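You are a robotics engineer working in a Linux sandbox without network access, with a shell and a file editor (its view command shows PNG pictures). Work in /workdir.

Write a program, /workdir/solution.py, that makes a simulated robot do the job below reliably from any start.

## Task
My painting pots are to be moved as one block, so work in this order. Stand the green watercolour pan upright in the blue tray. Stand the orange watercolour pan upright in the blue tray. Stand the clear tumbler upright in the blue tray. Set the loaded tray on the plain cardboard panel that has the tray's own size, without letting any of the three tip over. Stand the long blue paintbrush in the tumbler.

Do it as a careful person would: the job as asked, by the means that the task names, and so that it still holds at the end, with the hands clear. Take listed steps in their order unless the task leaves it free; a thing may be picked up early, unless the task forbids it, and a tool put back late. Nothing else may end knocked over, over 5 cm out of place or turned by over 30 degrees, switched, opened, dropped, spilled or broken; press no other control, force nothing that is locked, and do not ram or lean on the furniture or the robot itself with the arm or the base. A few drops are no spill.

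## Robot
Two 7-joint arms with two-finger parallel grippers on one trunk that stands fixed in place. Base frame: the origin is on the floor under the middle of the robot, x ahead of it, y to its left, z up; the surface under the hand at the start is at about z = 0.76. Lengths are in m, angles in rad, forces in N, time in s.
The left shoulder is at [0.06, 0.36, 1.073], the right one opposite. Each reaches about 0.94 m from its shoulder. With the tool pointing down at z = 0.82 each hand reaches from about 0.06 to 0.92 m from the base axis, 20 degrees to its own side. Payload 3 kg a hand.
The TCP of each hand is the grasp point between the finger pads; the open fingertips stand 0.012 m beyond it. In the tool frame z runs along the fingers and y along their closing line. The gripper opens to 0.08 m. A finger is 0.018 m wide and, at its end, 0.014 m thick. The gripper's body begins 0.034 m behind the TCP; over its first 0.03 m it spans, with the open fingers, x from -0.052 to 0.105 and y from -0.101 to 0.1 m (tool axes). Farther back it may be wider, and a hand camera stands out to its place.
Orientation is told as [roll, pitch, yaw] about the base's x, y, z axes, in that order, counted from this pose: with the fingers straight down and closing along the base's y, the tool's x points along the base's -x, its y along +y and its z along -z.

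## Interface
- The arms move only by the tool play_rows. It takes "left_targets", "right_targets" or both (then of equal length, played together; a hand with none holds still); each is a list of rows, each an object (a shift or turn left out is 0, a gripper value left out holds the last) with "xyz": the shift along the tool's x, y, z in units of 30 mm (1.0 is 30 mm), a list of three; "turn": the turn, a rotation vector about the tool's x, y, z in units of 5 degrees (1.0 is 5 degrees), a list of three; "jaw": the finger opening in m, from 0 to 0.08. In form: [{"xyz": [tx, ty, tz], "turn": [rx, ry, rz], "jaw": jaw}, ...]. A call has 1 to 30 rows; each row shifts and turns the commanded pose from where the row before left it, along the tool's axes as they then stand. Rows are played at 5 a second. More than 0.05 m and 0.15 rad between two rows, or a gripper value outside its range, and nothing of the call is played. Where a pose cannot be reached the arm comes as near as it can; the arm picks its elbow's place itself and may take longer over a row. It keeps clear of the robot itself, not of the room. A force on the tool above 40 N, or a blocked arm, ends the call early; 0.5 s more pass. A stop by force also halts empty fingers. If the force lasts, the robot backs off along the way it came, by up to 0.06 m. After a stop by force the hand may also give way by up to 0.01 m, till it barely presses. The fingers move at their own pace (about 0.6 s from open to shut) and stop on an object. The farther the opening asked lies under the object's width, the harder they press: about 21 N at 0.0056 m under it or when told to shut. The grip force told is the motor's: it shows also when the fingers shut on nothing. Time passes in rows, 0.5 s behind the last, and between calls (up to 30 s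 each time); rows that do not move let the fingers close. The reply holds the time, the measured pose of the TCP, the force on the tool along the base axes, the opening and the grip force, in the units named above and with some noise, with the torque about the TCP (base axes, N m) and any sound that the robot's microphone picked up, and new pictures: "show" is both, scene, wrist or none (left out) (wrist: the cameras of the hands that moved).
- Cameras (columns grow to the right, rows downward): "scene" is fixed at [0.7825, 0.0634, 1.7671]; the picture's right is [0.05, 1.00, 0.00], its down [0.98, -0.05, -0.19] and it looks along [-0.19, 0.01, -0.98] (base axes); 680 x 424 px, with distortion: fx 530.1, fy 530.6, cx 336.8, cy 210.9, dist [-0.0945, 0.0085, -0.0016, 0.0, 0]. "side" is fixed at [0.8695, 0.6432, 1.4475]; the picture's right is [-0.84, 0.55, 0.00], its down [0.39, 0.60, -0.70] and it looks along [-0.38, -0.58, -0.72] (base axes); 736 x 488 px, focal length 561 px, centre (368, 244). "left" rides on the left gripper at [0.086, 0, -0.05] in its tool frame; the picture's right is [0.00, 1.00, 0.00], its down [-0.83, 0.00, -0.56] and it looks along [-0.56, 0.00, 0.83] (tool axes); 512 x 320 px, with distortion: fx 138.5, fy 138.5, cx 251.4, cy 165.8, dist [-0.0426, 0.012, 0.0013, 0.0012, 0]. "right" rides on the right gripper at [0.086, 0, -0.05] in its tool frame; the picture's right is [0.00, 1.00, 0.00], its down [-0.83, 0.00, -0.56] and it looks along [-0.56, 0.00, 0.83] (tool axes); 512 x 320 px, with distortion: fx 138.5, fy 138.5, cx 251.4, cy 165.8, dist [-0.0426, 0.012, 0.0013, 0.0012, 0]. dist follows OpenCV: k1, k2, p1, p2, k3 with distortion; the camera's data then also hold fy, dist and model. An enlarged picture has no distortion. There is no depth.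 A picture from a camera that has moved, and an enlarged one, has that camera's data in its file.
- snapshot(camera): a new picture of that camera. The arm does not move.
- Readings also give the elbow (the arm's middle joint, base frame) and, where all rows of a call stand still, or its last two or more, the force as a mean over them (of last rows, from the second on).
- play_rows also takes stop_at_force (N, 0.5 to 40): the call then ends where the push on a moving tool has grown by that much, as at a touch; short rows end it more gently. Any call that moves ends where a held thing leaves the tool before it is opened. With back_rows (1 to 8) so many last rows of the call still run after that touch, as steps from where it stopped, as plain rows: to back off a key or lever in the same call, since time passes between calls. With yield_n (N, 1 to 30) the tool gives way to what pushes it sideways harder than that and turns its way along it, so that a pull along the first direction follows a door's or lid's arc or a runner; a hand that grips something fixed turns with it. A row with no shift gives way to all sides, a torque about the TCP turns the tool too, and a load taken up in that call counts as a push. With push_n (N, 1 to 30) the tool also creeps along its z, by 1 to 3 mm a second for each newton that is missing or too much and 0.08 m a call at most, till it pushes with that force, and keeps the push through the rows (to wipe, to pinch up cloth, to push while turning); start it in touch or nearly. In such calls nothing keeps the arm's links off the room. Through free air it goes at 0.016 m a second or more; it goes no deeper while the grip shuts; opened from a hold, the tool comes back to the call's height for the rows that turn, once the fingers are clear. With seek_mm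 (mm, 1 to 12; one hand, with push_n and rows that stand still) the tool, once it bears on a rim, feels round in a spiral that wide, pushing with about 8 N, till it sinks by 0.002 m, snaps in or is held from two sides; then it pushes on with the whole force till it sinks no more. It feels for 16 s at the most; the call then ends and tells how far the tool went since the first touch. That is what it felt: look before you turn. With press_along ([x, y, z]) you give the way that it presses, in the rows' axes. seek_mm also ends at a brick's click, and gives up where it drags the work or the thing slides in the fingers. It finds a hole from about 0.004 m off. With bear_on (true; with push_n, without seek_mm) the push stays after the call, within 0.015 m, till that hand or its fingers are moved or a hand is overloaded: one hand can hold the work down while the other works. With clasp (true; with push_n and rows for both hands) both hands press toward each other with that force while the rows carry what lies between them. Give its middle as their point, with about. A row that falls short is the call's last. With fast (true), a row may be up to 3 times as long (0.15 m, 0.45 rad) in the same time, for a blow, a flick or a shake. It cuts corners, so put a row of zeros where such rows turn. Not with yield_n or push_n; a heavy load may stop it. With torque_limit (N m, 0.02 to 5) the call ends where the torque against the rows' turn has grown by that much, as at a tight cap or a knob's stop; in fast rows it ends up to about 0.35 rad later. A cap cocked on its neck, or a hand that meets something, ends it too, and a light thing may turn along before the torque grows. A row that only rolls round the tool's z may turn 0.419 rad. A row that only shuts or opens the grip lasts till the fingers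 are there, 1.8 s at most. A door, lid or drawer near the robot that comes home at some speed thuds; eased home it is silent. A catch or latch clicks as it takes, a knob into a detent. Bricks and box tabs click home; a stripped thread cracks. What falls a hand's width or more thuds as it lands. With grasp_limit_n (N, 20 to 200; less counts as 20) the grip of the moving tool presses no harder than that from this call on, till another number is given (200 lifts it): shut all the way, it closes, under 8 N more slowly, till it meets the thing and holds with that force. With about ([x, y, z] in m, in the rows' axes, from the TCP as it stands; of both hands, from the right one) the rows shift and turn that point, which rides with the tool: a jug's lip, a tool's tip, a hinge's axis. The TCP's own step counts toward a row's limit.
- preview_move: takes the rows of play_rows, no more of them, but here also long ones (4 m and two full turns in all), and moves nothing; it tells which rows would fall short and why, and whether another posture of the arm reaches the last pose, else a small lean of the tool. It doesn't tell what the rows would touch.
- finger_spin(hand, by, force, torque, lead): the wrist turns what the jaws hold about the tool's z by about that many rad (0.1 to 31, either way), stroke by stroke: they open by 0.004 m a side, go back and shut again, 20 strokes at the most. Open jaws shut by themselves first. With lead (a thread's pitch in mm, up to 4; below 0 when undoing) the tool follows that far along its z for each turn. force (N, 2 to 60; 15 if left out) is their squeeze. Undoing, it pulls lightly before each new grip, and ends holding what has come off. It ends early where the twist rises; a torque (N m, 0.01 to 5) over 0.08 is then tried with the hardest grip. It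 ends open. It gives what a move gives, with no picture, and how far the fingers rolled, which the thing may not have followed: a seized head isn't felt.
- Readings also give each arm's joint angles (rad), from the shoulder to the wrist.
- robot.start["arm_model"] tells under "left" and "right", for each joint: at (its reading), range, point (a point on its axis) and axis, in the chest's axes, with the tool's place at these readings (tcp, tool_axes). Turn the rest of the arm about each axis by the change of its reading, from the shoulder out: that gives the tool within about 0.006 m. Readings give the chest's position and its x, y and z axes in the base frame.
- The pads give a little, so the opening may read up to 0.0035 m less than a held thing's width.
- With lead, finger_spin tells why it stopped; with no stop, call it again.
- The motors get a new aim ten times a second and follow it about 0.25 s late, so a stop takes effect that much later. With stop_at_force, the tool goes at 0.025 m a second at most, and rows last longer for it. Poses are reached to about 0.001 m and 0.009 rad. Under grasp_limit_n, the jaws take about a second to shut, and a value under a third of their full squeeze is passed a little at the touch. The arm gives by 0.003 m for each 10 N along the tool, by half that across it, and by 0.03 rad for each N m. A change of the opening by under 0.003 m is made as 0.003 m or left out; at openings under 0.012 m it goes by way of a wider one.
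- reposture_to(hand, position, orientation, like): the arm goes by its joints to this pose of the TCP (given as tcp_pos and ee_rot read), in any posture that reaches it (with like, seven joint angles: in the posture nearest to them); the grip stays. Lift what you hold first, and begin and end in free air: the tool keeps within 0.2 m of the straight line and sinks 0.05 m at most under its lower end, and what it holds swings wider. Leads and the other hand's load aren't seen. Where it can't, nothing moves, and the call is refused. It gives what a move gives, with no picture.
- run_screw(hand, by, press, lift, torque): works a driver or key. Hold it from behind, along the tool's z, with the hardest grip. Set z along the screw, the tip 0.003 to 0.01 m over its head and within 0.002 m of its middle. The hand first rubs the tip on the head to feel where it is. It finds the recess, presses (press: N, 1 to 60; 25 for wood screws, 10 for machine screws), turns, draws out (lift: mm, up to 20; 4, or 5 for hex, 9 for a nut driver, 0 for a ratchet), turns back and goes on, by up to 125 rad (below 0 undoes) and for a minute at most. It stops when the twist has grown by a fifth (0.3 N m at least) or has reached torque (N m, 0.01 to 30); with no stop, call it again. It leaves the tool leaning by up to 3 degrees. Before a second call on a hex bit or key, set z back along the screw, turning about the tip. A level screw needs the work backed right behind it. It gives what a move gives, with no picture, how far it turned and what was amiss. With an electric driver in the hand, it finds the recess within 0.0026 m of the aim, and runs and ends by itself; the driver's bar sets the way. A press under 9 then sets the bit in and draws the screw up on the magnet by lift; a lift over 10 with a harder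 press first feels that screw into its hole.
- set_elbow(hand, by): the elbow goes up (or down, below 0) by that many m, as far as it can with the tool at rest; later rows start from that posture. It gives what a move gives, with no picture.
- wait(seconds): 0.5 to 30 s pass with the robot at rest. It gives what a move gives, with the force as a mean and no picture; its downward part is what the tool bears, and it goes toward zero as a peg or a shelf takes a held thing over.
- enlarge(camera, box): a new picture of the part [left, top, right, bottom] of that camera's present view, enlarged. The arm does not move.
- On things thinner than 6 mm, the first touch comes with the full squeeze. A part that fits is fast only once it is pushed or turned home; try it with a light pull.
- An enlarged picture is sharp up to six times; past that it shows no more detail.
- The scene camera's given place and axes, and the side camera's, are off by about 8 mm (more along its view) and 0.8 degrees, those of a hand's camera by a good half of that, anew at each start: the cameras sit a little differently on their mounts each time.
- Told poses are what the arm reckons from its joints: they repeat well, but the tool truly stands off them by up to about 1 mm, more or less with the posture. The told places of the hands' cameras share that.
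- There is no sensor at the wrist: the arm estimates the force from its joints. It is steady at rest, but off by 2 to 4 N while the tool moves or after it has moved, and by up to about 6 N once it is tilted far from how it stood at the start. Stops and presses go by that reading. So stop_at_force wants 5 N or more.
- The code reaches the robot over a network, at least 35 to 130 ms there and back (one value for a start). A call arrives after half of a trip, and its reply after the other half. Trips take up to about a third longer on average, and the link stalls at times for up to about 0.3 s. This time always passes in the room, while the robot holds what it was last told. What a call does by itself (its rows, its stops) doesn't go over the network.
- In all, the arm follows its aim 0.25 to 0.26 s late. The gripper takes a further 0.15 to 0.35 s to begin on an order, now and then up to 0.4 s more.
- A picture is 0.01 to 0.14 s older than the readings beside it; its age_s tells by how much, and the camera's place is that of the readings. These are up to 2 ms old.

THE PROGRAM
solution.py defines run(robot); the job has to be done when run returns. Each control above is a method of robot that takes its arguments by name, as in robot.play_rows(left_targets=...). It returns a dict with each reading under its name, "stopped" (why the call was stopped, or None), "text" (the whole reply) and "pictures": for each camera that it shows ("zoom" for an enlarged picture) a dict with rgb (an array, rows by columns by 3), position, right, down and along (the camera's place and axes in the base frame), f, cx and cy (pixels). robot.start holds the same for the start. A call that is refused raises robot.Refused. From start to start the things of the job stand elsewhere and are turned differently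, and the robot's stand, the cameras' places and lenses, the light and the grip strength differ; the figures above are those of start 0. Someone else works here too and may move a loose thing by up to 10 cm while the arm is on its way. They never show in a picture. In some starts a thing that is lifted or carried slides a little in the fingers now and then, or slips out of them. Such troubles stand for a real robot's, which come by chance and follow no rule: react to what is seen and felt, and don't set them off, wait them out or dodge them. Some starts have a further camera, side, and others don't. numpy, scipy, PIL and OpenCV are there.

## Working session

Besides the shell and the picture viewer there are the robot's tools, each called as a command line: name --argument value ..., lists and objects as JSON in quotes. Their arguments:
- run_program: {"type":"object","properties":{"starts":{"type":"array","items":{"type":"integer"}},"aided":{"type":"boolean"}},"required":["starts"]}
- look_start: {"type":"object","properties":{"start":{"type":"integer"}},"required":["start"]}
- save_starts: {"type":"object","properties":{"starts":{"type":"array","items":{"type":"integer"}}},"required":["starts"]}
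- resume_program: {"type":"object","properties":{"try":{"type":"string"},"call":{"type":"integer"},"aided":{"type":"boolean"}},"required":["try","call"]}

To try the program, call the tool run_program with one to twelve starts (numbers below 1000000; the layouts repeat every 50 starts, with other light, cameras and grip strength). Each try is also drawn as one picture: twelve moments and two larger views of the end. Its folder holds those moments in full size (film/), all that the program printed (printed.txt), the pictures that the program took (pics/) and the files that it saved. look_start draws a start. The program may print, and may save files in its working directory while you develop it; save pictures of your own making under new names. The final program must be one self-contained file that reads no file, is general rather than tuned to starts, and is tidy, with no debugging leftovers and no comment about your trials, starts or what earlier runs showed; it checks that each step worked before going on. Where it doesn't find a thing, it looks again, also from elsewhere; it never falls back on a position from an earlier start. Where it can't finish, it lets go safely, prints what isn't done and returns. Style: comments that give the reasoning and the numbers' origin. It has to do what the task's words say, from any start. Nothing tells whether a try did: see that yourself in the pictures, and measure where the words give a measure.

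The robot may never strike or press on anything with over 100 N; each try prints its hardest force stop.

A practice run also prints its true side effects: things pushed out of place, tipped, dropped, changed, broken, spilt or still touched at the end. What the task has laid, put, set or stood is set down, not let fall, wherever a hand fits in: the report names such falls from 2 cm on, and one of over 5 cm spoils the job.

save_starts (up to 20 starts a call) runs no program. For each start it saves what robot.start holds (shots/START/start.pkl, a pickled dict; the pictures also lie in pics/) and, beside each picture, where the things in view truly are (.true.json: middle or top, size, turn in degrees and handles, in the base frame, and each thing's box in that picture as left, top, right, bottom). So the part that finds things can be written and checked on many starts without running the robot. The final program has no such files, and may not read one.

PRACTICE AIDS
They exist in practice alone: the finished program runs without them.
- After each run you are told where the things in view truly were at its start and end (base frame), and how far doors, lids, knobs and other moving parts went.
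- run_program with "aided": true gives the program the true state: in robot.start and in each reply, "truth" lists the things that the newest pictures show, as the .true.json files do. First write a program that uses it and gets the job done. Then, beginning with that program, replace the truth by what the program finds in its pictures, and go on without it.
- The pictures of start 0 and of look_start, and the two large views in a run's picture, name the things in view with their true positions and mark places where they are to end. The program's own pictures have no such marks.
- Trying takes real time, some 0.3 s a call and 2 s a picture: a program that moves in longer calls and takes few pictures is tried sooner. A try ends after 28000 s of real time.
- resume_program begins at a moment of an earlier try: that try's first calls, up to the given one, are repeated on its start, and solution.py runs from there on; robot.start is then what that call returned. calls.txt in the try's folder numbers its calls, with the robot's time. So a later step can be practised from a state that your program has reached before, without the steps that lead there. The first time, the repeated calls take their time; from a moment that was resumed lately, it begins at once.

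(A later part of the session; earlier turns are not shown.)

```bash
cd /workdir; mkdir -p dev; cat > dev/summ.py <<'E'
import pickle, json, glob, numpy as np
for i in range(30):
    s=pickle.load(open(f'shots/{i}/start.pkl','rb'))
    th={}
    for f in glob.glob(f'shots/{i}/pics/*.true.json'):
        for t in json.load(open(f))['things']:
            if 'centre' in t: th.setdefault(t['name'],t)
    print(i, list(s['pictures']), 'L',s['left_tcp_pos'],'R',s['right_tcp_pos'],'scene',s['pictures']['scene']['position'],s['pictures']['scene']['f'], s['pictures']['scene']['rgb'].shape, s['chest position'])
    for n in ['green watercolour pan','orange watercolour pan','tumbler','parts tray','cardboard panel','art brush']:
        t=th.get(n)
        print('   ',n,t and (t['centre'],t['size'],t['yaw'],t['foot_top_z']))
    print('    others',[n for n in th if n not in ['green watercolour pan','orange watercolour pan','tumbler','parts tray','cardboard panel','art brush']])
E
python3 dev/summ.py
python3 - <<'E'
import pickle, numpy as np, cv2
for k in range(5):
    ims=[]
    for i in range(k*6,k*6+6):
        s=pickle.load(open(f'/workdir/shots/{i}/start.pkl','rb'))
        im=s['pictures']['scene']['rgb'][:,:,::-1].copy()
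        im=cv2.resize(im,(680,424))
        cv2.putText(im,str(i),(5,25),0,1,(0,255,255),2)
        ims.append(im)
    cv2.imwrite(f'/workdir/dev/m{k}.png',np.vstack([np.hstack(ims[j:j+2]) for j in (0,2,4)]))
E
```

```text
0 ['scene', 'right', 'left', 'side'] L [0.4903, 0.2521, 1.0411] R [0.5819, -0.1408, 1.0417] scene [0.7825 0.0634 1.7671] 530.1 (424, 680, 3) [-0.0, -0.0001, 1.073]
    green watercolour pan ([0.74, 0.35, 0.769], [0.044, 0.044, 0.018], -90.0, [0.76, 0.778])
    orange watercolour pan ([0.567, 0.357, 0.769], [0.044, 0.044, 0.018], -170.0, [0.76, 0.778])
    tumbler ([0.765, -0.034, 0.802], [0.065, 0.063, 0.085], -17.0, [0.76, 0.845])
    parts tray ([0.714, 0.1, 0.775], [0.15, 0.1, 0.03], -6.0, [0.76, 0.79])
    cardboard panel ([0.624, -0.259, 0.761], [0.15, 0.1, 0.003], 46.0, [0.76, 0.763])
    art brush ([0.577, 0.16, 0.765], [0.225, 0.009, 0.01], 80.0, [0.76, 0.77])
    others ['cardboard trimming', 'short craft stick', 'glue rod', 'short bamboo peg', 'springy stick end']
1 ['scene', 'right', 'left', 'side'] L [0.4378, 0.3543, 1.0334] R [0.5141, -0.1397, 1.0433] scene [0.4847 0.5791 2.0319] 530.1 (424, 680, 3) [-0.0, 0.0001, 1.073]
    green watercolour pan ([0.568, 0.445, 0.769], [0.044, 0.044, 0.018], -9.0, [0.76, 0.778])
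    orange watercolour pan ([0.647, 0.335, 0.769], [0.044, 0.044, 0.018], -180.0, [0.76, 0.778])
    tumbler ([0.717, -0.099, 0.802], [0.065, 0.063, 0.085], 45.0, [0.76, 0.845])
    parts tray ([0.687, 0.17, 0.775], [0.15, 0.1, 0.03], 15.0, [0.76, 0.79])
    cardboard panel ([0.586, -0.175, 0.761], [0.15, 0.1, 0.003], 93.0, [0.76, 0.763])
    art brush ([0.532, 0.188, 0.765], [0.225, 0.009, 0.01], -79.0, [0.76, 0.77])
    others ['cardboard trimming', 'short craft stick', 'glue rod']
2 ['scene', 'right', 'left', 'side'] L [0.4402, 0.2924, 1.0525] R [0.4824, -0.0494, 1.0118] scene [0.5449 0.3411 1.7816] 456.2 (424, 680, 3) [-0.0001, -0.0, 1.0732]
    green watercolour pan ([0.608, 0.443, 0.769], [0.044, 0.044, 0.018], 91.0, [0.76, 0.778])
    orange watercolour pan ([0.545, 0.368, 0.769], [0.044, 0.044, 0.018], 10.0, [0.76, 0.778])
    tumbler ([0.723, 0.018, 0.802], [0.065, 0.063, 0.085], 120.0, [0.76, 0.845])
    parts tray ([0.716, 0.164, 0.775], [0.15, 0.1, 0.03], -94.0, [0.76, 0.79])
    cardboard panel ([0.65, -0.17, 0.761], [0.15, 0.1, 0.003], 54.0, [0.76, 0.763])
    art brush ([0.555, 0.122, 0.765], [0.225, 0.009, 0.01], -68.0, [0.76, 0.77])
    others ['cardboard trimming', 'short craft stick']
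3 ['scene', 'right', 'left', 'side'] L [0.5358, 0.3835, 0.9886] R [0.5678, -0.1162, 1.0087] scene [ 0.6774 -0.0249  1.8016] 404.1 (424, 680, 3) [-0.0, 0.0001, 1.0731]
    green watercolour pan ([0.676, 0.422, 0.769], [0.044, 0.044, 0.018], 1.0, [0.76, 0.778])
    orange watercolour pan ([0.527, 0.479, 0.769], [0.044, 0.044, 0.018], 1.0, [0.76, 0.778])
    tumbler ([0.672, -0.024, 0.802], [0.065, 0.063, 0.085], -147.0, [0.76, 0.845])
    parts tray ([0.669, 0.19, 0.775], [0.15, 0.1, 0.03], 20.0, [0.76, 0.79])
    cardboard panel ([0.648, -0.179, 0.761], [0.15, 0.1, 0.003], -78.0, [0.76, 0.763])
    art brush ([0.557, 0.132, 0.765], [0.225, 0.009, 0.01], -88.0, [0.76, 0.77])
    others ['cardboard cash card', 'cardboard strip', 'cardboard trimming', 'short craft stick', 'glue rod', 'short bamboo peg']
4 ['scene', 'right', 'left', 'side'] L [0.5981, 0.3326, 0.998] R [0.5865, -0.1584, 1.085] scene [ 0.5897 -0.1283  1.8372] 345.6 (424, 680, 3) [0.0001, 0.0, 1.073]
    green watercolour pan ([0.552, 0.403, 0.769], [0.044, 0.044, 0.018], 86.0, [0.76, 0.778])
    orange watercolour pan ([0.52, 0.2, 0.769], [0.044, 0.044, 0.018], -96.0, [0.76, 0.778])
    tumbler ([0.673, -0.113, 0.802], [0.065, 0.063, 0.085], 39.0, [0.76, 0.845])
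    parts tray ([0.619, 0.069, 0.775], [0.15, 0.1, 0.03], 152.0, [0.76, 0.79])
    cardboard panel ([0.566, -0.341, 0.761], [0.15, 0.1, 0.003], -66.0, [0.76, 0.763])
    art brush ([0.5, 0.0, 0.765], [0.225, 0.009, 0.01], -90.0, [0.76, 0.77])
    others ['cardboard strip', 'cardboard cash card', 'card banknote', 'front note roller', 'cardboard trimming']
5 ['scene', 'right', 'left', 'side'] L [0.6151, 0.1953, 1.0087] R [0.5256, -0.3196, 1.0072] scene [1.0742 0.0133 2.139 ] 530.1 (424, 680, 3) [0.0, -0.0001, 1.0731]
    green watercolour pan ([0.759, 0.135, 0.769], [0.044, 0.044, 0.018], 1.0, [0.76, 0.778])
    orange watercolour pan ([0.614, 0.356, 0.769], [0.044, 0.044, 0.018], 95.0, [0.76, 0.778])
    tumbler ([0.735, -0.32, 0.802], [0.065, 0.063, 0.085], -5.0, [0.76, 0.845])
    parts tray ([0.74, 0.05, 0.775], [0.15, 0.1, 0.03], 0.0, [0.76, 0.79])
    cardboard panel ([0.667, -0.463, 0.761], [0.15, 0.1, 0.003], 25.0, [0.76, 0.763])
    art brush ([0.599, -0.019, 0.765], [0.225, 0.009, 0.01], -70.0, [0.76, 0.77])
    others ['cardboard cash card', 'cardboard strip', 'cardboard trimming', 'blank cardboard key']
6 ['scene', 'right', 'left', 'side'] L [0.5776, 0.3761, 1.001] R [0.532, -0.0901, 1.0219] scene [ 0.6193 -0.1558  1.7981] 360.8 (424, 680, 3) [-0.0, -0.0003, 1.0731]
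    green watercolour pan ([0.629, 0.383, 0.769], [0.044, 0.044, 0.018], -96.0, [0.76, 0.778])
    orange watercolour pan ([0.51, 0.282, 0.769], [0.044, 0.044, 0.018], 93.0, [0.76, 0.778])
    tumbler ([0.635, -0.022, 0.802], [0.065, 0.063, 0.085], 12.0, [0.76, 0.845])
    parts tray ([0.692, 0.128, 0.775], [0.15, 0.1, 0.03], 109.0, [0.76, 0.79])
    cardboard panel ([0.567, -0.302, 0.761], [0.15, 0.1, 0.003], -114.0, [0.76, 0.763])
    art brush ([0.523, 0.095, 0.765], [0.225, 0.009, 0.01], -111.0, [0.76, 0.77])
    others ['cardboard strip', 'cardboard cash card', 'card banknote', 'cardboard trimming']
7 ['scene', 'right', 'left', 'side'] L [0.614, 0.2565, 1.0067] R [0.5966, -0.1345, 1.0043] scene [ 1.1285 -0.4098  1.4081] 431.0 (424, 680, 3) [-0.0002, -0.0, 1.0731]
    green watercolour pan ([0.693, 0.298, 0.769], [0.044, 0.044, 0.018], 101.0, [0.76, 0.778])
    orange watercolour pan ([0.53, 0.33, 0.769], [0.044, 0.044, 0.018], -90.0, [0.76, 0.778])
    tumbler ([0.632, -0.164, 0.802], [0.065, 0.063, 0.085], -179.0, [0.76, 0.845])
    parts tray ([0.544, 0.147, 0.775], [0.15, 0.1, 0.03], 14.0, [0.76, 0.79])
    cardboard panel ([0.611, -0.326, 0.761], [0.15, 0.1, 0.003], -175.0, [0.76, 0.763])
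    art brush ([0.48, -0.072, 0.765], [0.225, 0.009, 0.01], -63.0, [0.76, 0.77])
    others ['cardboard cash card', 'short craft stick', 'cardboard trimming', 'glue rod', 'short bamboo peg']
8 ['scene', 'right', 'left', 'side'] L [0.4892, 0.2432, 1.0324] R [0.4903, -0.2114, 0.9967] scene [0.5639 0.0092 1.8978] 354.0 (424, 680, 3) [0.0, -0.0, 1.0727]
    green watercolour pan ([0.69, 0.189, 0.769], [0.044, 0.044, 0.018], -177.0, [0.76, 0.778])
    orange watercolour pan ([0.572, 0.366, 0.769], [0.044, 0.044, 0.018], 3.0, [0.76, 0.778])
    tumbler ([0.678, -0.098, 0.802], [0.065, 0.063, 0.085], -100.0, [0.76, 0.845])
    parts tray ([0.597, 0.068, 0.775], [0.15, 0.1, 0.03], 75.0, [0.76, 0.79])
    cardboard panel ([0.56, -0.518, 0.761], [0.15, 0.1, 0.003], -26.0, [0.76, 0.763])
    art brush ([0.5, 0.0, 0.765], [0.225, 0.009, 0.01], -90.0, [0.76, 0.77])
    others ['cardboard trimming', 'cardboard cash card', 'short craft stick', 'cardboard strip', 'glue rod', 'short bamboo peg']
9 ['scene', 'right', 'left', 'side'] L [0.5235, 0.3702, 0.9915] R [0.4063, -0.0576, 1.0795] scene [0.8271 0.2795 1.8285] 530.1 (424, 680, 3) [-0.0, -0.0, 1.073]
    green watercolour pan ([0.582, 0.517, 0.769], [0.044, 0.044, 0.018], -93.0, [0.76, 0.778])
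    orange watercolour pan ([0.689, 0.414, 0.769], [0.044, 0.044, 0.018], 92.0, [0.76, 0.778])
    tumbler ([0.747, -0.049, 0.802], [0.065, 0.063, 0.085], -123.0, [0.76, 0.845])
    parts tray ([0.686, 0.187, 0.775], [0.15, 0.1, 0.03], 124.0, [0.76, 0.79])
    cardboard panel None
    art brush ([0.547, -0.054, 0.765], [0.225, 0.009, 0.01], 60.0, [0.76, 0.77])
    others ['cardboard cash card', 'cardboard strip', 'card banknote', 'cardboard trimming']
10 ['scene', 'right', 'left', 'side'] L [0.514, 0.2383, 1.0616] R [0.5636, -0.2303, 1.0043] scene [ 0.6496 -0.2366  1.8081] 361.0 (424, 680, 3) [-0.0, 0.0001, 1.0732]
    green watercolour pan ([0.667, 0.186, 0.769], [0.044, 0.044, 0.018], 171.0, [0.76, 0.778])
    orange watercolour pan ([0.58, 0.23, 0.769], [0.044, 0.044, 0.018], -90.0, [0.76, 0.778])
    tumbler ([0.726, -0.155, 0.802], [0.065, 0.063, 0.085], -103.0, [0.76, 0.845])
    parts tray ([0.644, -0.009, 0.775], [0.15, 0.1, 0.03], -78.0, [0.76, 0.79])
    cardboard panel ([0.595, -0.451, 0.761], [0.15, 0.1, 0.003], 111.0, [0.76, 0.763])
    art brush ([0.628, 0.118, 0.765], [0.225, 0.009, 0.01], 13.0, [0.76, 0.77])
    others ['cardboard trimming', 'short craft stick', 'glue rod', 'short bamboo peg', 'springy stick end']
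11 ['scene', 'right', 'left', 'side'] L [0.4751, 0.2064, 0.9904] R [0.6655, -0.1908, 1.0074] scene [0.7472 0.1813 2.1859] 530.1 (424, 680, 3) [-0.0001, 0.0001, 1.073]
    green watercolour pan ([0.533, 0.369, 0.769], [0.044, 0.044, 0.018], -86.0, [0.76, 0.778])
    orange watercolour pan ([0.58, 0.253, 0.769], [0.044, 0.044, 0.018], -88.0, [0.76, 0.778])
    tumbler ([0.482, -0.135, 0.802], [0.065, 0.063, 0.085], 137.0, [0.76, 0.845])
    parts tray ([0.603, 0.115, 0.775], [0.15, 0.1, 0.03], -173.0, [0.76, 0.79])
    cardboard panel None
    art brush ([0.568, -0.037, 0.765], [0.225, 0.009, 0.01], 11.0, [0.76, 0.77])
    others ['short craft stick', 'short bamboo peg', 'glue rod', 'springy stick end', 'cardboard trimming', 'confirm key', 'steel nut']
12 ['scene', 'right', 'left', 'side'] L [0.4437, 0.273, 1.0549] R [0.487, -0.1718, 1.0924] scene [ 0.6412 -0.0897  1.9215] 359.9 (424, 680, 3) [0.0, 0.0, 1.0731]
    green watercolour pan ([0.688, 0.344, 0.769], [0.044, 0.044, 0.018], 90.0, [0.76, 0.778])
    orange watercolour pan ([0.593, 0.376, 0.769], [0.044, 0.044, 0.018], 83.0, [0.76, 0.778])
    tumbler ([0.62, -0.147, 0.802], [0.065, 0.063, 0.085], -53.0, [0.76, 0.845])
    parts tray ([0.676, 0.084, 0.775], [0.15, 0.1, 0.03], 1.0, [0.76, 0.79])
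    cardboard panel None
    art brush ([0.567, 0.071, 0.765], [0.225, 0.009, 0.01], 94.0, [0.76, 0.77])
    others []
13 ['scene', 'right', 'left', 'side'] L [0.4711, 0.2296, 1.0485] R [0.5535, -0.1647, 1.0118] scene [ 0.6393 -0.0631  1.7904] 487.4 (424, 680, 3) [-0.0, -0.0001, 1.0728]
    green watercolour pan ([0.607, 0.322, 0.769], [0.044, 0.044, 0.018], -82.0, [0.76, 0.778])
    orange watercolour pan ([0.553, 0.253, 0.769], [0.044, 0.044, 0.018], 1.0, [0.76, 0.778])
    tumbler ([0.647, -0.213, 0.802], [0.065, 0.063, 0.085], -54.0, [0.76, 0.845])
    parts tray ([0.652, 0.134, 0.775], [0.15, 0.1, 0.03], 177.0, [0.76, 0.79])
    cardboard panel ([0.508, -0.358, 0.761], [0.15, 0.1, 0.003], -85.0, [0.76, 0.763])
    art brush ([0.557, -0.093, 0.765], [0.225, 0.009, 0.01], -101.0, [0.76, 0.77])
    others ['cardboard trimming', 'short craft stick', 'glue rod', 'short bamboo peg', 'springy stick end']
14 ['scene', 'right', 'left', 'side'] L [0.5404, 0.2897, 0.9987] R [0.4782, -0.079, 1.0444] scene [ 0.5508 -0.1079  1.7565] 382.7 (424, 680, 3) [-0.0001, 0.0, 1.0731]
    green watercolour pan ([0.598, 0.29, 0.769], [0.044, 0.044, 0.018], -90.0, [0.76, 0.778])
    orange watercolour pan ([0.639, 0.381, 0.769], [0.044, 0.044, 0.018], 178.0, [0.76, 0.778])
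    tumbler ([0.653, -0.042, 0.802], [0.065, 0.063, 0.085], 108.0, [0.76, 0.845])
    parts tray ([0.611, 0.109, 0.775], [0.15, 0.1, 0.03], 123.0, [0.76, 0.79])
    cardboard panel ([0.534, -0.215, 0.761], [0.15, 0.1, 0.003], -133.0, [0.76, 0.763])
    art brush ([0.477, 0.178, 0.765], [0.225, 0.009, 0.01], 89.0, [0.76, 0.77])
    others ['cardboard cash card', 'cardboard strip', 'cardboard trimming', 'card banknote']
15 ['scene', 'right', 'left', 'side'] L [0.4949, 0.2273, 1.0128] R [0.4924, -0.1612, 1.0828] scene [ 0.4809 -0.1841  1.7967] 472.8 (424, 680, 3) [0.0001, 0.0, 1.073]
    green watercolour pan ([0.6, 0.419, 0.769], [0.044, 0.044, 0.018], -96.0, [0.76, 0.778])
    orange watercolour pan ([0.701, 0.208, 0.769], [0.044, 0.044, 0.018], 2.0, [0.76, 0.778])
    tumbler ([0.687, -0.075, 0.802], [0.065, 0.063, 0.085], -119.0, [0.76, 0.845])
    parts tray ([0.74, 0.05, 0.775], [0.15, 0.1, 0.03], 0.0, [0.76, 0.79])
    cardboard panel ([0.676, -0.262, 0.761], [0.15, 0.1, 0.003], -59.0, [0.76, 0.763])
    art brush ([0.593, -0.038, 0.765], [0.225, 0.009, 0.01], 104.0, [0.76, 0.77])
    others ['cardboard cash card']
16 ['scene', 'right', 'left', 'side'] L [0.6623, 0.2172, 1.0218] R [0.5128, -0.2406, 0.9859] scene [ 0.7452 -0.3761  1.7691] 352.0 (424, 680, 3) [-0.0, -0.0, 1.0731]
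    green watercolour pan ([0.564, 0.292, 0.769], [0.044, 0.044, 0.018], 175.0, [0.76, 0.778])
    orange watercolour pan ([0.666, 0.189, 0.769], [0.044, 0.044, 0.018], 96.0, [0.76, 0.778])
    tumbler ([0.573, -0.17, 0.802], [0.065, 0.063, 0.085], 51.0, [0.76, 0.845])
    parts tray ([0.698, 0.066, 0.775], [0.15, 0.1, 0.03], 109.0, [0.76, 0.79])
    cardboard panel ([0.615, -0.436, 0.761], [0.15, 0.1, 0.003], 82.0, [0.76, 0.763])
    art brush ([0.583, 0.007, 0.765], [0.225, 0.009, 0.01], 84.0, [0.76, 0.77])
    others ['cardboard cash card', 'cardboard strip', 'cardboard trimming', 'blank cardboard key', 'front note roller']
17 ['scene', 'right', 'left', 'side'] L [0.4762, 0.2787, 1.0793] R [0.6591, -0.2064, 1.009] scene [0.6879 0.2326 1.7656] 392.8 (424, 680, 3) [0.0, 0.0003, 1.073]
    green watercolour pan ([0.714, 0.358, 0.769], [0.044, 0.044, 0.018], 169.0, [0.76, 0.778])
    orange watercolour pan ([0.58, 0.28, 0.769], [0.044, 0.044, 0.018], -90.0, [0.76, 0.778])
    tumbler ([0.662, -0.18, 0.802], [0.065, 0.063, 0.085], 37.0, [0.76, 0.845])
    parts tray ([0.648, 0.1, 0.775], [0.15, 0.1, 0.03], 91.0, [0.76, 0.79])
    cardboard panel ([0.581, -0.321, 0.761], [0.15, 0.1, 0.003], -173.0, [0.76, 0.763])
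    art brush ([0.529, 0.0, 0.765], [0.225, 0.009, 0.01], -114.0, [0.76, 0.77])
    others ['short craft stick', 'glue rod', 'springy stick end', 'cardboard trimming', 'confirm key', 'cardboard keypad']
18 ['scene', 'right', 'left', 'side'] L [0.49, 0.2002, 1.0025] R [0.5372, -0.1499, 0.9997] scene [ 0.8257 -0.0393  1.7916] 530.1 (424, 680, 3) [0.0, 0.0, 1.0732]
    green watercolour pan ([0.666, 0.284, 0.769], [0.044, 0.044, 0.018], -94.0, [0.76, 0.778])
    orange watercolour pan ([0.58, 0.252, 0.769], [0.044, 0.044, 0.018], -6.0, [0.76, 0.778])
    tumbler ([0.66, -0.095, 0.802], [0.065, 0.063, 0.085], -32.0, [0.76, 0.845])
    parts tray ([0.653, 0.052, 0.775], [0.15, 0.1, 0.03], -76.0, [0.76, 0.79])
    cardboard panel ([0.613, -0.429, 0.761], [0.15, 0.1, 0.003], -60.0, [0.76, 0.763])
    art brush ([0.536, 0.004, 0.765], [0.225, 0.009, 0.01], 107.0, [0.76, 0.77])
    others ['cardboard trimming', 'cardboard cash card', 'short craft stick', 'short bamboo peg']
19 ['scene', 'right', 'left', 'side'] L [0.6212, 0.2075, 1.0469] R [0.5677, -0.3034, 1.0427] scene [ 0.9059 -0.0057  1.7475] 527.0 (424, 680, 3) [-0.0, 0.0, 1.073]
    green watercolour pan ([0.72, 0.256, 0.769], [0.044, 0.044, 0.018], 81.0, [0.76, 0.778])
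    orange watercolour pan ([0.629, 0.272, 0.769], [0.044, 0.044, 0.018], -88.0, [0.76, 0.778])
    tumbler ([0.65, -0.179, 0.802], [0.065, 0.063, 0.085], 57.0, [0.76, 0.845])
    parts tray ([0.68, 0.133, 0.775], [0.15, 0.1, 0.03], -86.0, [0.76, 0.79])
    cardboard panel ([0.623, -0.424, 0.761], [0.15, 0.1, 0.003], 163.0, [0.76, 0.763])
    art brush ([0.536, -0.103, 0.765], [0.225, 0.009, 0.01], 105.0, [0.76, 0.77])
    others ['cardboard cash card', 'cardboard strip', 'glue rod', 'cardboard trimming']
20 ['scene', 'right', 'left', 'side'] L [0.4875, 0.418, 1.0569] R [0.6076, -0.1618, 0.9895] scene [0.5576 0.2748 1.8357] 377.2 (424, 680, 3) [-0.0, -0.0, 1.0731]
    green watercolour pan ([0.57, 0.491, 0.769], [0.044, 0.044, 0.018], 8.0, [0.76, 0.778])
    orange watercolour pan ([0.507, 0.35, 0.769], [0.044, 0.044, 0.018], 0.0, [0.76, 0.778])
    tumbler ([0.62, -0.041, 0.802], [0.065, 0.063, 0.085], -157.0, [0.76, 0.845])
    parts tray ([0.636, 0.197, 0.775], [0.15, 0.1, 0.03], -96.0, [0.76, 0.79])
    cardboard panel ([0.586, -0.232, 0.761], [0.15, 0.1, 0.003], -24.0, [0.76, 0.763])
    art brush ([0.49, -0.046, 0.765], [0.225, 0.009, 0.01], 60.0, [0.76, 0.77])
    others ['short craft stick', 'glue rod', 'short bamboo peg', 'springy stick end', 'cardboard trimming', 'confirm key']
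21 ['scene', 'right', 'left', 'side'] L [0.4908, 0.1569, 1.0464] R [0.6291, -0.2133, 1.0151] scene [0.8862 0.0574 1.7871] 530.1 (424, 680, 3) [-0.0001, 0.0001, 1.0732]
    green watercolour pan ([0.691, 0.3, 0.769], [0.044, 0.044, 0.018], -96.0, [0.76, 0.778])
    orange watercolour pan ([0.623, 0.172, 0.769], [0.044, 0.044, 0.018], 179.0, [0.76, 0.778])
    tumbler ([0.716, -0.146, 0.802], [0.065, 0.063, 0.085], -62.0, [0.76, 0.845])
    parts tray ([0.74, 0.073, 0.775], [0.15, 0.1, 0.03], 173.0, [0.76, 0.79])
    cardboard panel ([0.691, -0.422, 0.761], [0.15, 0.1, 0.003], -162.0, [0.76, 0.763])
    art brush ([0.599, -0.084, 0.765], [0.225, 0.009, 0.01], 98.0, [0.76, 0.77])
    others ['cardboard trimming', 'short craft stick', 'glue rod', 'short bamboo peg', 'springy stick end']
22 ['scene', 'right', 'left', 'side'] L [0.5931, 0.2273, 1.032] R [0.5109, -0.2189, 1.0146] scene [ 0.6986 -0.0077  1.7873] 530.1 (424, 680, 3) [0.0002, -0.0001, 1.0729]
    green watercolour pan ([0.594, 0.229, 0.769], [0.044, 0.044, 0.018], -90.0, [0.76, 0.778])
    orange watercolour pan ([0.66, 0.348, 0.769], [0.044, 0.044, 0.018], 177.0, [0.76, 0.778])
    tumbler ([0.57, -0.115, 0.802], [0.065, 0.063, 0.085], 24.0, [0.76, 0.845])
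    parts tray ([0.603, 0.004, 0.775], [0.15, 0.1, 0.03], -7.0, [0.76, 0.79])
    cardboard panel ([0.518, -0.324, 0.761], [0.15, 0.1, 0.003], 34.0, [0.76, 0.763])
    art brush ([0.466, 0.153, 0.765], [0.225, 0.009, 0.01], -88.0, [0.76, 0.77])
    others ['cardboard cash card', 'cardboard trimming', 'cardboard strip', 'blank cardboard key', 'glue rod']
23 ['scene', 'right', 'left', 'side'] L [0.6277, 0.2482, 1.0829] R [0.4892, -0.2202, 1.0039] scene [ 0.8945 -0.0365  2.1726] 530.1 (424, 680, 3) [-0.0002, 0.0001, 1.0729]
    green watercolour pan ([0.592, 0.476, 0.769], [0.044, 0.044, 0.018], 2.0, [0.76, 0.778])
    orange watercolour pan ([0.581, 0.281, 0.769], [0.044, 0.044, 0.018], -6.0, [0.76, 0.778])
    tumbler ([0.649, -0.293, 0.802], [0.065, 0.063, 0.085], 72.0, [0.76, 0.845])
    parts tray ([0.594, -0.032, 0.775], [0.15, 0.1, 0.03], 81.0, [0.76, 0.79])
    cardboard panel ([0.487, -0.376, 0.761], [0.15, 0.1, 0.003], -92.0, [0.76, 0.763])
    art brush ([0.488, -0.128, 0.765], [0.225, 0.009, 0.01], -85.0, [0.76, 0.77])
    others ['cardboard cash card', 'cardboard strip', 'glue rod', 'short craft stick', 'cardboard trimming']
24 ['scene', 'right', 'left', 'side'] L [0.5316, 0.2115, 1.0622] R [0.6264, -0.2566, 1.0281] scene [ 0.8855 -0.042   1.7776] 530.1 (424, 680, 3) [0.0, -0.0, 1.0731]
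    green watercolour pan ([0.596, 0.371, 0.769], [0.044, 0.044, 0.018], -7.0, [0.76, 0.778])
    orange watercolour pan ([0.66, 0.259, 0.769], [0.044, 0.044, 0.018], -179.0, [0.76, 0.778])
    tumbler ([0.695, -0.125, 0.802], [0.065, 0.063, 0.085], -151.0, [0.76, 0.845])
    parts tray ([0.704, 0.094, 0.775], [0.15, 0.1, 0.03], -56.0, [0.76, 0.79])
    cardboard panel ([0.658, -0.318, 0.761], [0.15, 0.1, 0.003], 122.0, [0.76, 0.763])
    art brush ([0.59, 0.009, 0.765], [0.225, 0.009, 0.01], 88.0, [0.76, 0.77])
    others ['glue rod', 'short craft stick', 'short bamboo peg', 'sanding block', 'springy stick end', 'cardboard trimming']
25 ['scene', 'right', 'left', 'side'] L [0.5368, 0.2884, 0.9948] R [0.5498, -0.1815, 1.0504] scene [ 0.9025 -0.0515  1.7468] 530.1 (424, 680, 3) [0.0001, -0.0001, 1.073]
    green watercolour pan ([0.658, 0.236, 0.769], [0.044, 0.044, 0.018], -171.0, [0.76, 0.778])
    orange watercolour pan ([0.58, 0.28, 0.769], [0.044, 0.044, 0.018], -90.0, [0.76, 0.778])
    tumbler ([0.692, -0.119, 0.802], [0.065, 0.063, 0.085], 117.0, [0.76, 0.845])
    parts tray ([0.677, 0.058, 0.775], [0.15, 0.1, 0.03], -173.0, [0.76, 0.79])
    cardboard panel ([0.632, -0.424, 0.761], [0.15, 0.1, 0.003], 179.0, [0.76, 0.763])
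    art brush ([0.513, -0.07, 0.765], [0.225, 0.009, 0.01], -78.0, [0.76, 0.77])
    others ['cardboard cash card', 'cardboard strip', 'cardboard trimming', 'short craft stick', 'glue rod']
26 ['scene', 'right', 'left', 'side'] L [0.5762, 0.3017, 0.9964] R [0.6427, -0.1787, 1.0596] scene [0.813  0.1073 1.8447] 530.1 (424, 680, 3) [0.0002, 0.0, 1.0729]
    green watercolour pan ([0.64, 0.406, 0.769], [0.044, 0.044, 0.018], -98.0, [0.76, 0.778])
    orange watercolour pan ([0.559, 0.198, 0.769], [0.044, 0.044, 0.018], 89.0, [0.76, 0.778])
    tumbler ([0.588, -0.083, 0.802], [0.065, 0.063, 0.085], 153.0, [0.76, 0.845])
    parts tray ([0.61, 0.076, 0.775], [0.15, 0.1, 0.03], 4.0, [0.76, 0.79])
    cardboard panel None
    art brush ([0.476, 0.029, 0.765], [0.225, 0.009, 0.01], -109.0, [0.76, 0.77])
    others ['cardboard cash card', 'cardboard strip', 'short craft stick', 'short bamboo peg', 'glue rod', 'springy stick end', 'cardboard trimming']
27 ['scene', 'right', 'left', 'side'] L [0.5768, 0.2855, 1.0706] R [0.6078, -0.2039, 1.0532] scene [ 1.0374 -0.1631  2.0545] 530.1 (424, 680, 3) [0.0, 0.0, 1.0731]
    green watercolour pan ([0.761, 0.322, 0.769], [0.044, 0.044, 0.018], -180.0, [0.76, 0.778])
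    orange watercolour pan ([0.655, 0.285, 0.769], [0.044, 0.044, 0.018], 180.0, [0.76, 0.778])
    tumbler ([0.703, -0.124, 0.802], [0.065, 0.063, 0.085], -178.0, [0.76, 0.845])
    parts tray ([0.727, 0.025, 0.775], [0.15, 0.1, 0.03], -13.0, [0.76, 0.79])
    cardboard panel ([0.728, -0.245, 0.761], [0.15, 0.1, 0.003], 29.0, [0.76, 0.763])
    art brush ([0.6, 0.0, 0.765], [0.225, 0.009, 0.01], -90.0, [0.76, 0.77])
    others ['cardboard trimming', 'short craft stick', 'cardboard cash card', 'cardboard strip', 'glue rod', 'short bamboo peg']
28 ['scene', 'right', 'left', 'side'] L [0.5725, 0.3324, 1.001] R [0.4828, -0.0501, 1.0378] scene [0.7014 0.0207 1.8738] 418.0 (424, 680, 3) [0.0, 0.0001, 1.0731]
    green watercolour pan ([0.593, 0.359, 0.769], [0.044, 0.044, 0.018], 171.0, [0.76, 0.778])
    orange watercolour pan ([0.661, 0.479, 0.769], [0.044, 0.044, 0.018], -88.0, [0.76, 0.778])
    tumbler ([0.726, 0.018, 0.802], [0.065, 0.063, 0.085], -166.0, [0.76, 0.845])
    parts tray ([0.72, 0.184, 0.775], [0.15, 0.1, 0.03], -94.0, [0.76, 0.79])
    cardboard panel ([0.613, -0.345, 0.761], [0.15, 0.1, 0.003], -45.0, [0.76, 0.763])
    art brush ([0.592, 0.147, 0.765], [0.225, 0.009, 0.01], 79.0, [0.76, 0.77])
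    others ['cardboard cash card', 'cardboard strip', 'cardboard trimming', 'card banknote']
29 ['scene', 'right', 'left', 'side'] L [0.3698, 0.3591, 1.0749] R [0.6649, -0.0232, 1.0908] scene [0.1863 0.5506 2.0879] 530.1 (424, 680, 3) [-0.0001, 0.0001, 1.073]
    green watercolour pan ([0.632, 0.433, 0.769], [0.044, 0.044, 0.018], 87.0, [0.76, 0.778])
    orange watercolour pan ([0.498, 0.525, 0.769], [0.044, 0.044, 0.018], -173.0, [0.76, 0.778])
    tumbler ([0.623, 0.008, 0.802], [0.065, 0.063, 0.085], -102.0, [0.76, 0.845])
    parts tray ([0.654, 0.226, 0.775], [0.15, 0.1, 0.03], -88.0, [0.76, 0.79])
    cardboard panel ([0.57, -0.207, 0.761], [0.15, 0.1, 0.003], -10.0, [0.76, 0.763])
    art brush ([0.461, -0.013, 0.765], [0.225, 0.009, 0.01], -81.0, [0.76, 0.77])
    others ['cardboard trimming', 'confirm key', 'cardboard keypad', 'short craft stick', 'springy stick end']
```

View /workdir/dev/m0.png

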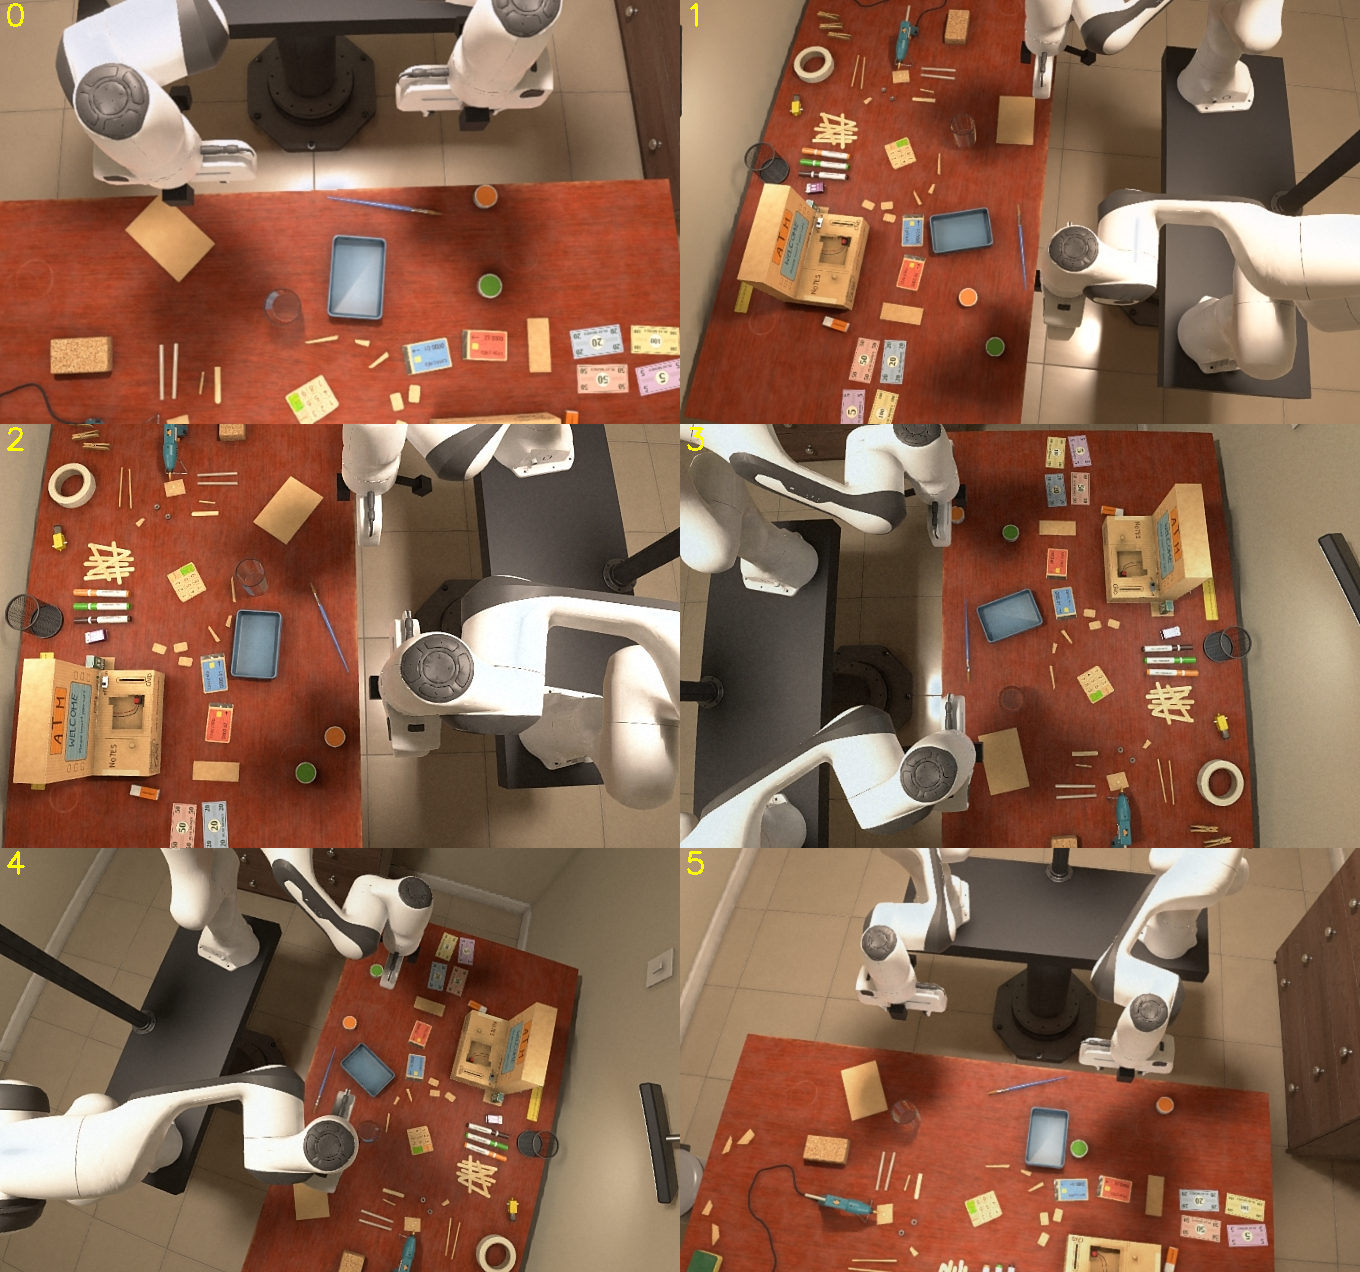

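View /workdir/dev/m1.png

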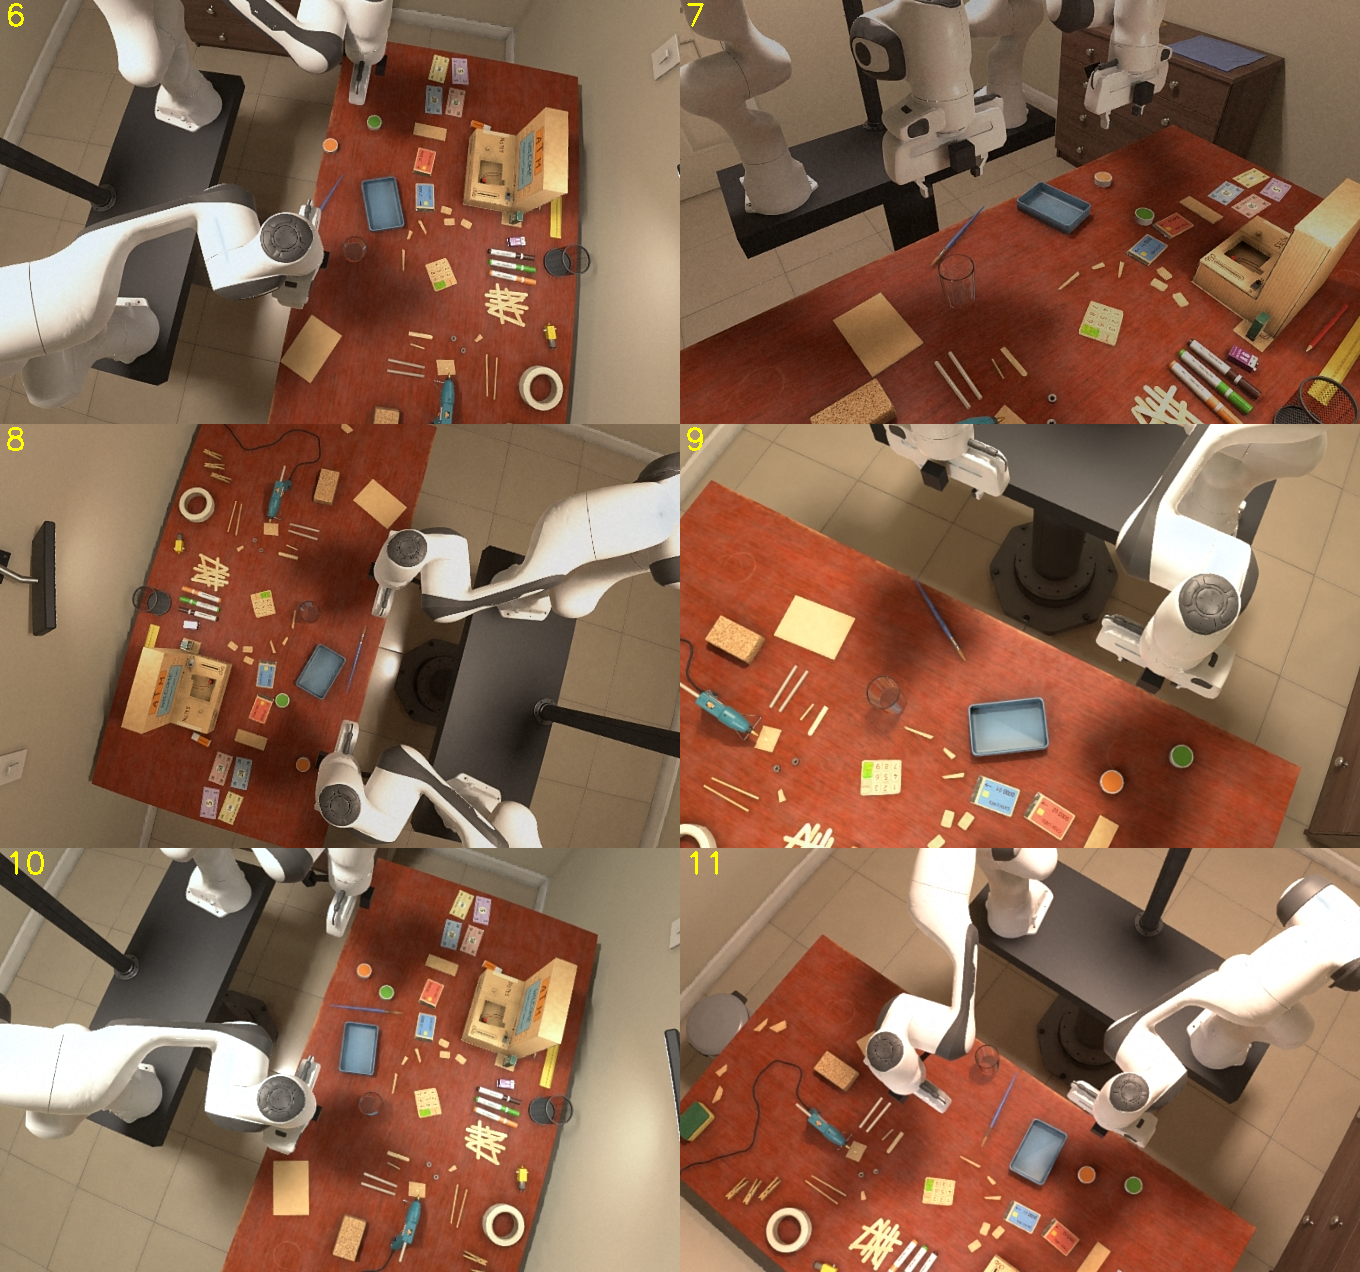

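View /workdir/dev/m2.png

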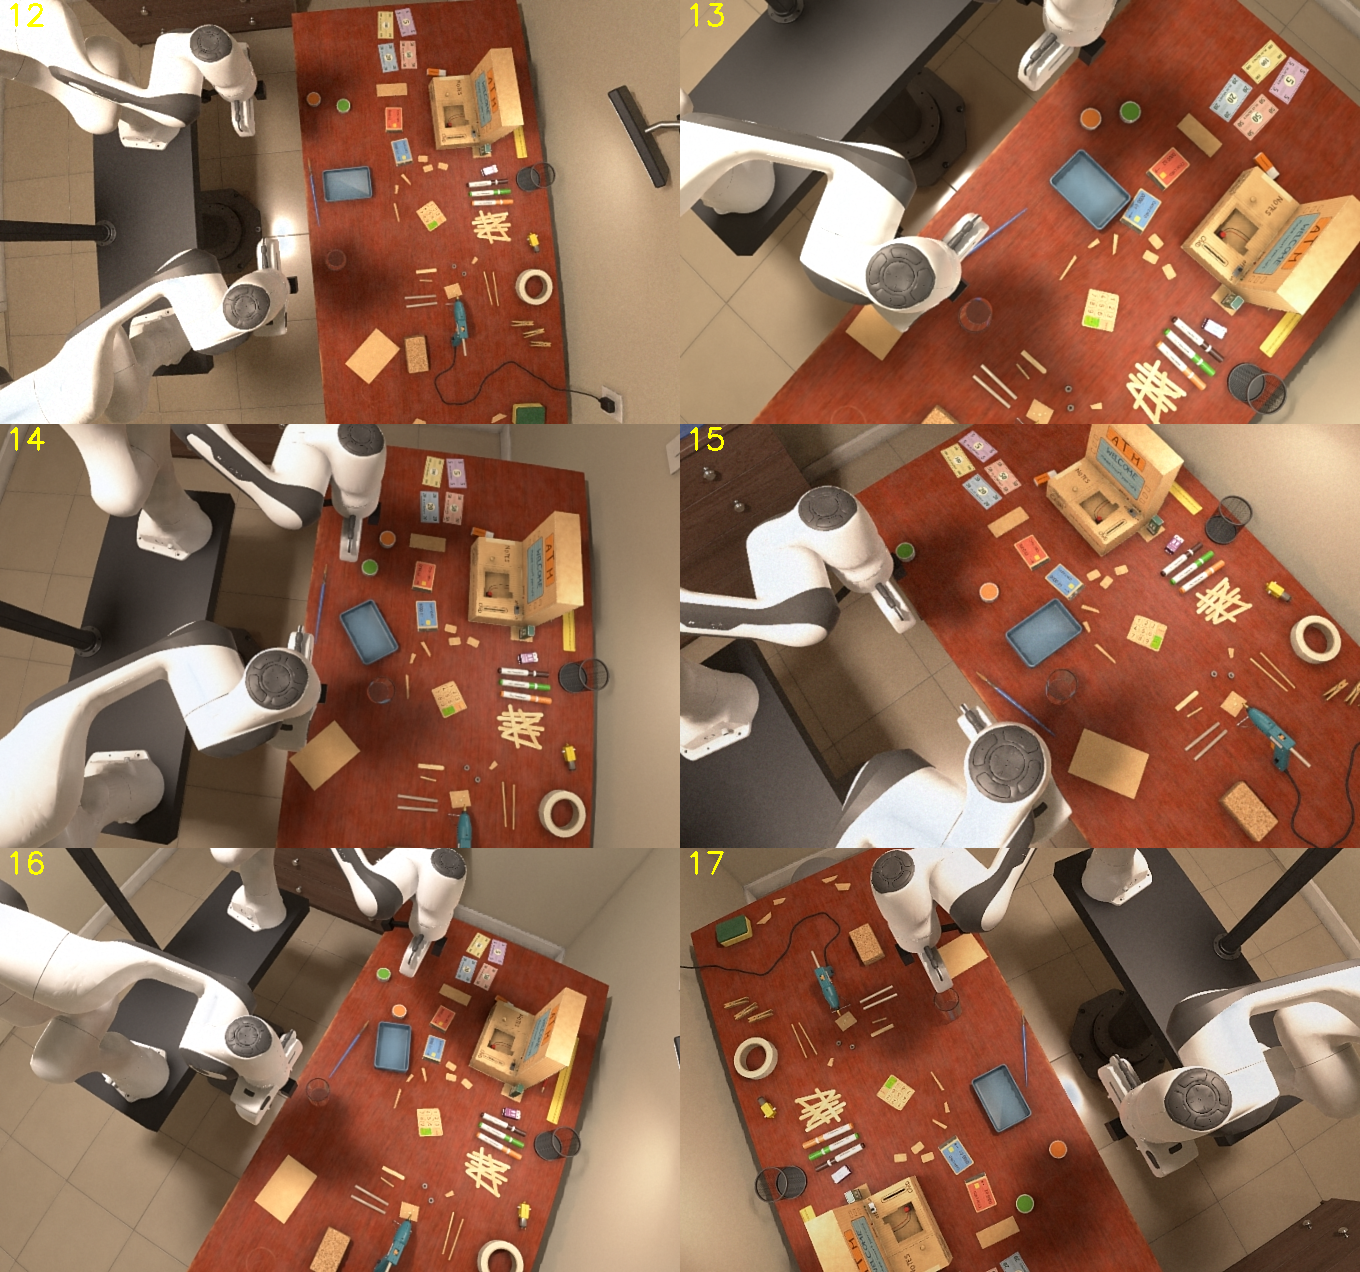

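```bash
cd /workdir; cat > dev/base.py <<'E'
import numpy as np, cv2, pickle
from scipy.spatial.transform import Rotation as Rot
R0=np.diag([-1.,1.,-1.])
def rotm(rpy): return Rot.from_euler('xyz',rpy).as_matrix()@R0
def down(yaw,tilt=0.0):
    return Rot.from_euler('z',yaw).as_matrix()@R0@Rot.from_euler('y',tilt).as_matrix()
def project(pic,P):
    P=np.atleast_2d(P)-pic['position']
    z=P@pic['along']; x=P@pic['right']/z; y=P@pic['down']/z
    if 'dist' in pic and pic['dist'] is not None:
        k1,k2,p1,p2,k3=pic['dist']; r2=x*x+y*y; g=1+k1*r2+k2*r2**2+k3*r2**3
        x,y=x*g+2*p1*x*y+p2*(r2+2*x*x), y*g+p1*(r2+2*y*y)+2*p2*x*y
    return np.c_[pic['cx']+pic['f']*x,pic['cy']+pic.get('fy',pic['f'])*y]
class B:
    def __init__(s,robot):
        s.r=robot; s.last=dict(robot.start); s.log=[]
    def up(s,rep):
        s.last.update({k:v for k,v in rep.items() if k!='pictures'}); return rep
    def pose(s,h): return np.array(s.last[h+'_tcp_pos']),rotm(s.last[h+'_ee_rot'])
    def move(s,h,p=None,R=None,jaw=None,step=0.04,ang=0.14,**kw):
        p0,Ra=s.pose(h)
        p=p0 if p is None else np.array(p,float); R=Ra if R is None else R
        rv=Rot.from_matrix(Ra.T@R).as_rotvec()
        n=int(max(1,np.ceil(np.linalg.norm(p-p0)/step),np.ceil(np.linalg.norm(rv)/ang)))
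        rows=[]
        for i in range(n):
            Ri=Ra@Rot.from_rotvec(rv*i/n).as_matrix()
            row={'xyz':list(Ri.T@(p-p0)/n/0.03),'turn':list(rv/n/np.radians(5))}
            if jaw is not None: row['jaw']=jaw
            rows.append(row)
        for i in range(0,n,30):
            rep=s.up(s.r.play_rows(**{h+'_targets':rows[i:i+30]},**kw))
            if rep['stopped']: print('STOP',rep['stopped']); break
        q,Rq=s.pose(h)
        print(h,'err',np.round((q-p)*1000,1),'rot',np.round(Rot.from_matrix(Rq@R.T).as_rotvec(),3),'F',rep.get(h+'_wrist_force'),'M',rep.get(h+'_moment'),'gap',rep.get(h+'_finger_gap'),rep.get(h+'_grip_force'),'t',rep['clock'])
        return rep
    def jaw(s,h,w,**kw):
        rep=s.up(s.r.play_rows(**{h+'_targets':[{'jaw':w}]},**kw))
        print(h,'jaw',w,rep.get(h+'_finger_gap'),rep.get(h+'_grip_force'),'t',rep['clock'])
        return rep
    def snap(s,c,tag=''):
        rep=s.up(s.r.snapshot(camera=c)); s.log.append((tag,c,dict(s.last),rep['pictures'][c])); return rep['pictures'][c]
    def zoom(s,c,box,tag=''):
        rep=s.up(s.r.enlarge(camera=c,box=[int(b) for b in box])); s.log.append((tag,c,dict(s.last),rep['pictures']['zoom'])); return rep['pictures']['zoom']
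    def zoom_at(s,c,P,half,tag=''):
        u,v=project(s.r.start['pictures'][c],P)[0]
        return s.zoom(c,[max(0,u-half),max(0,v-half),u+half,v+half],tag)
    def save(s): pickle.dump(s.log,open('log.pkl','wb'))
def truth(rep,name):
    for t in rep['truth']:
        if t['name']==name and 'centre' in t: return t
E
cat > dev/e1.py <<'E'
def run(robot):
    b=B(robot)
    print(type(robot.start['truth']))
    for P,h in [((0.765,-0.034,0.80),60),((0.714,0.1,0.775),75),((0.74,0.35,0.77),40),((0.577,0.16,0.765),70)]:
        z=b.zoom_at('side',P,h); print({k:(v if k!='rgb' else v.shape) for k,v in z.items()})
    rep=b.move('right',(0.70,-0.06,0.93)); print(rep['text'])
    b.snap('right')
    z=b.zoom('right',[128,60,384,260]); print({k:(v if k!='rgb' else v.shape) for k,v in z.items()})
    b.move('left',(0.55,0.25,1.0),down(-np.pi/2,-np.radians(35)))
    b.move('right',(0.6,-0.1,1.0))
    b.snap('left'); b.snap('side')
    b.save()
E
cat dev/base.py dev/e1.py > solution.py
```

```text
(no output)
```

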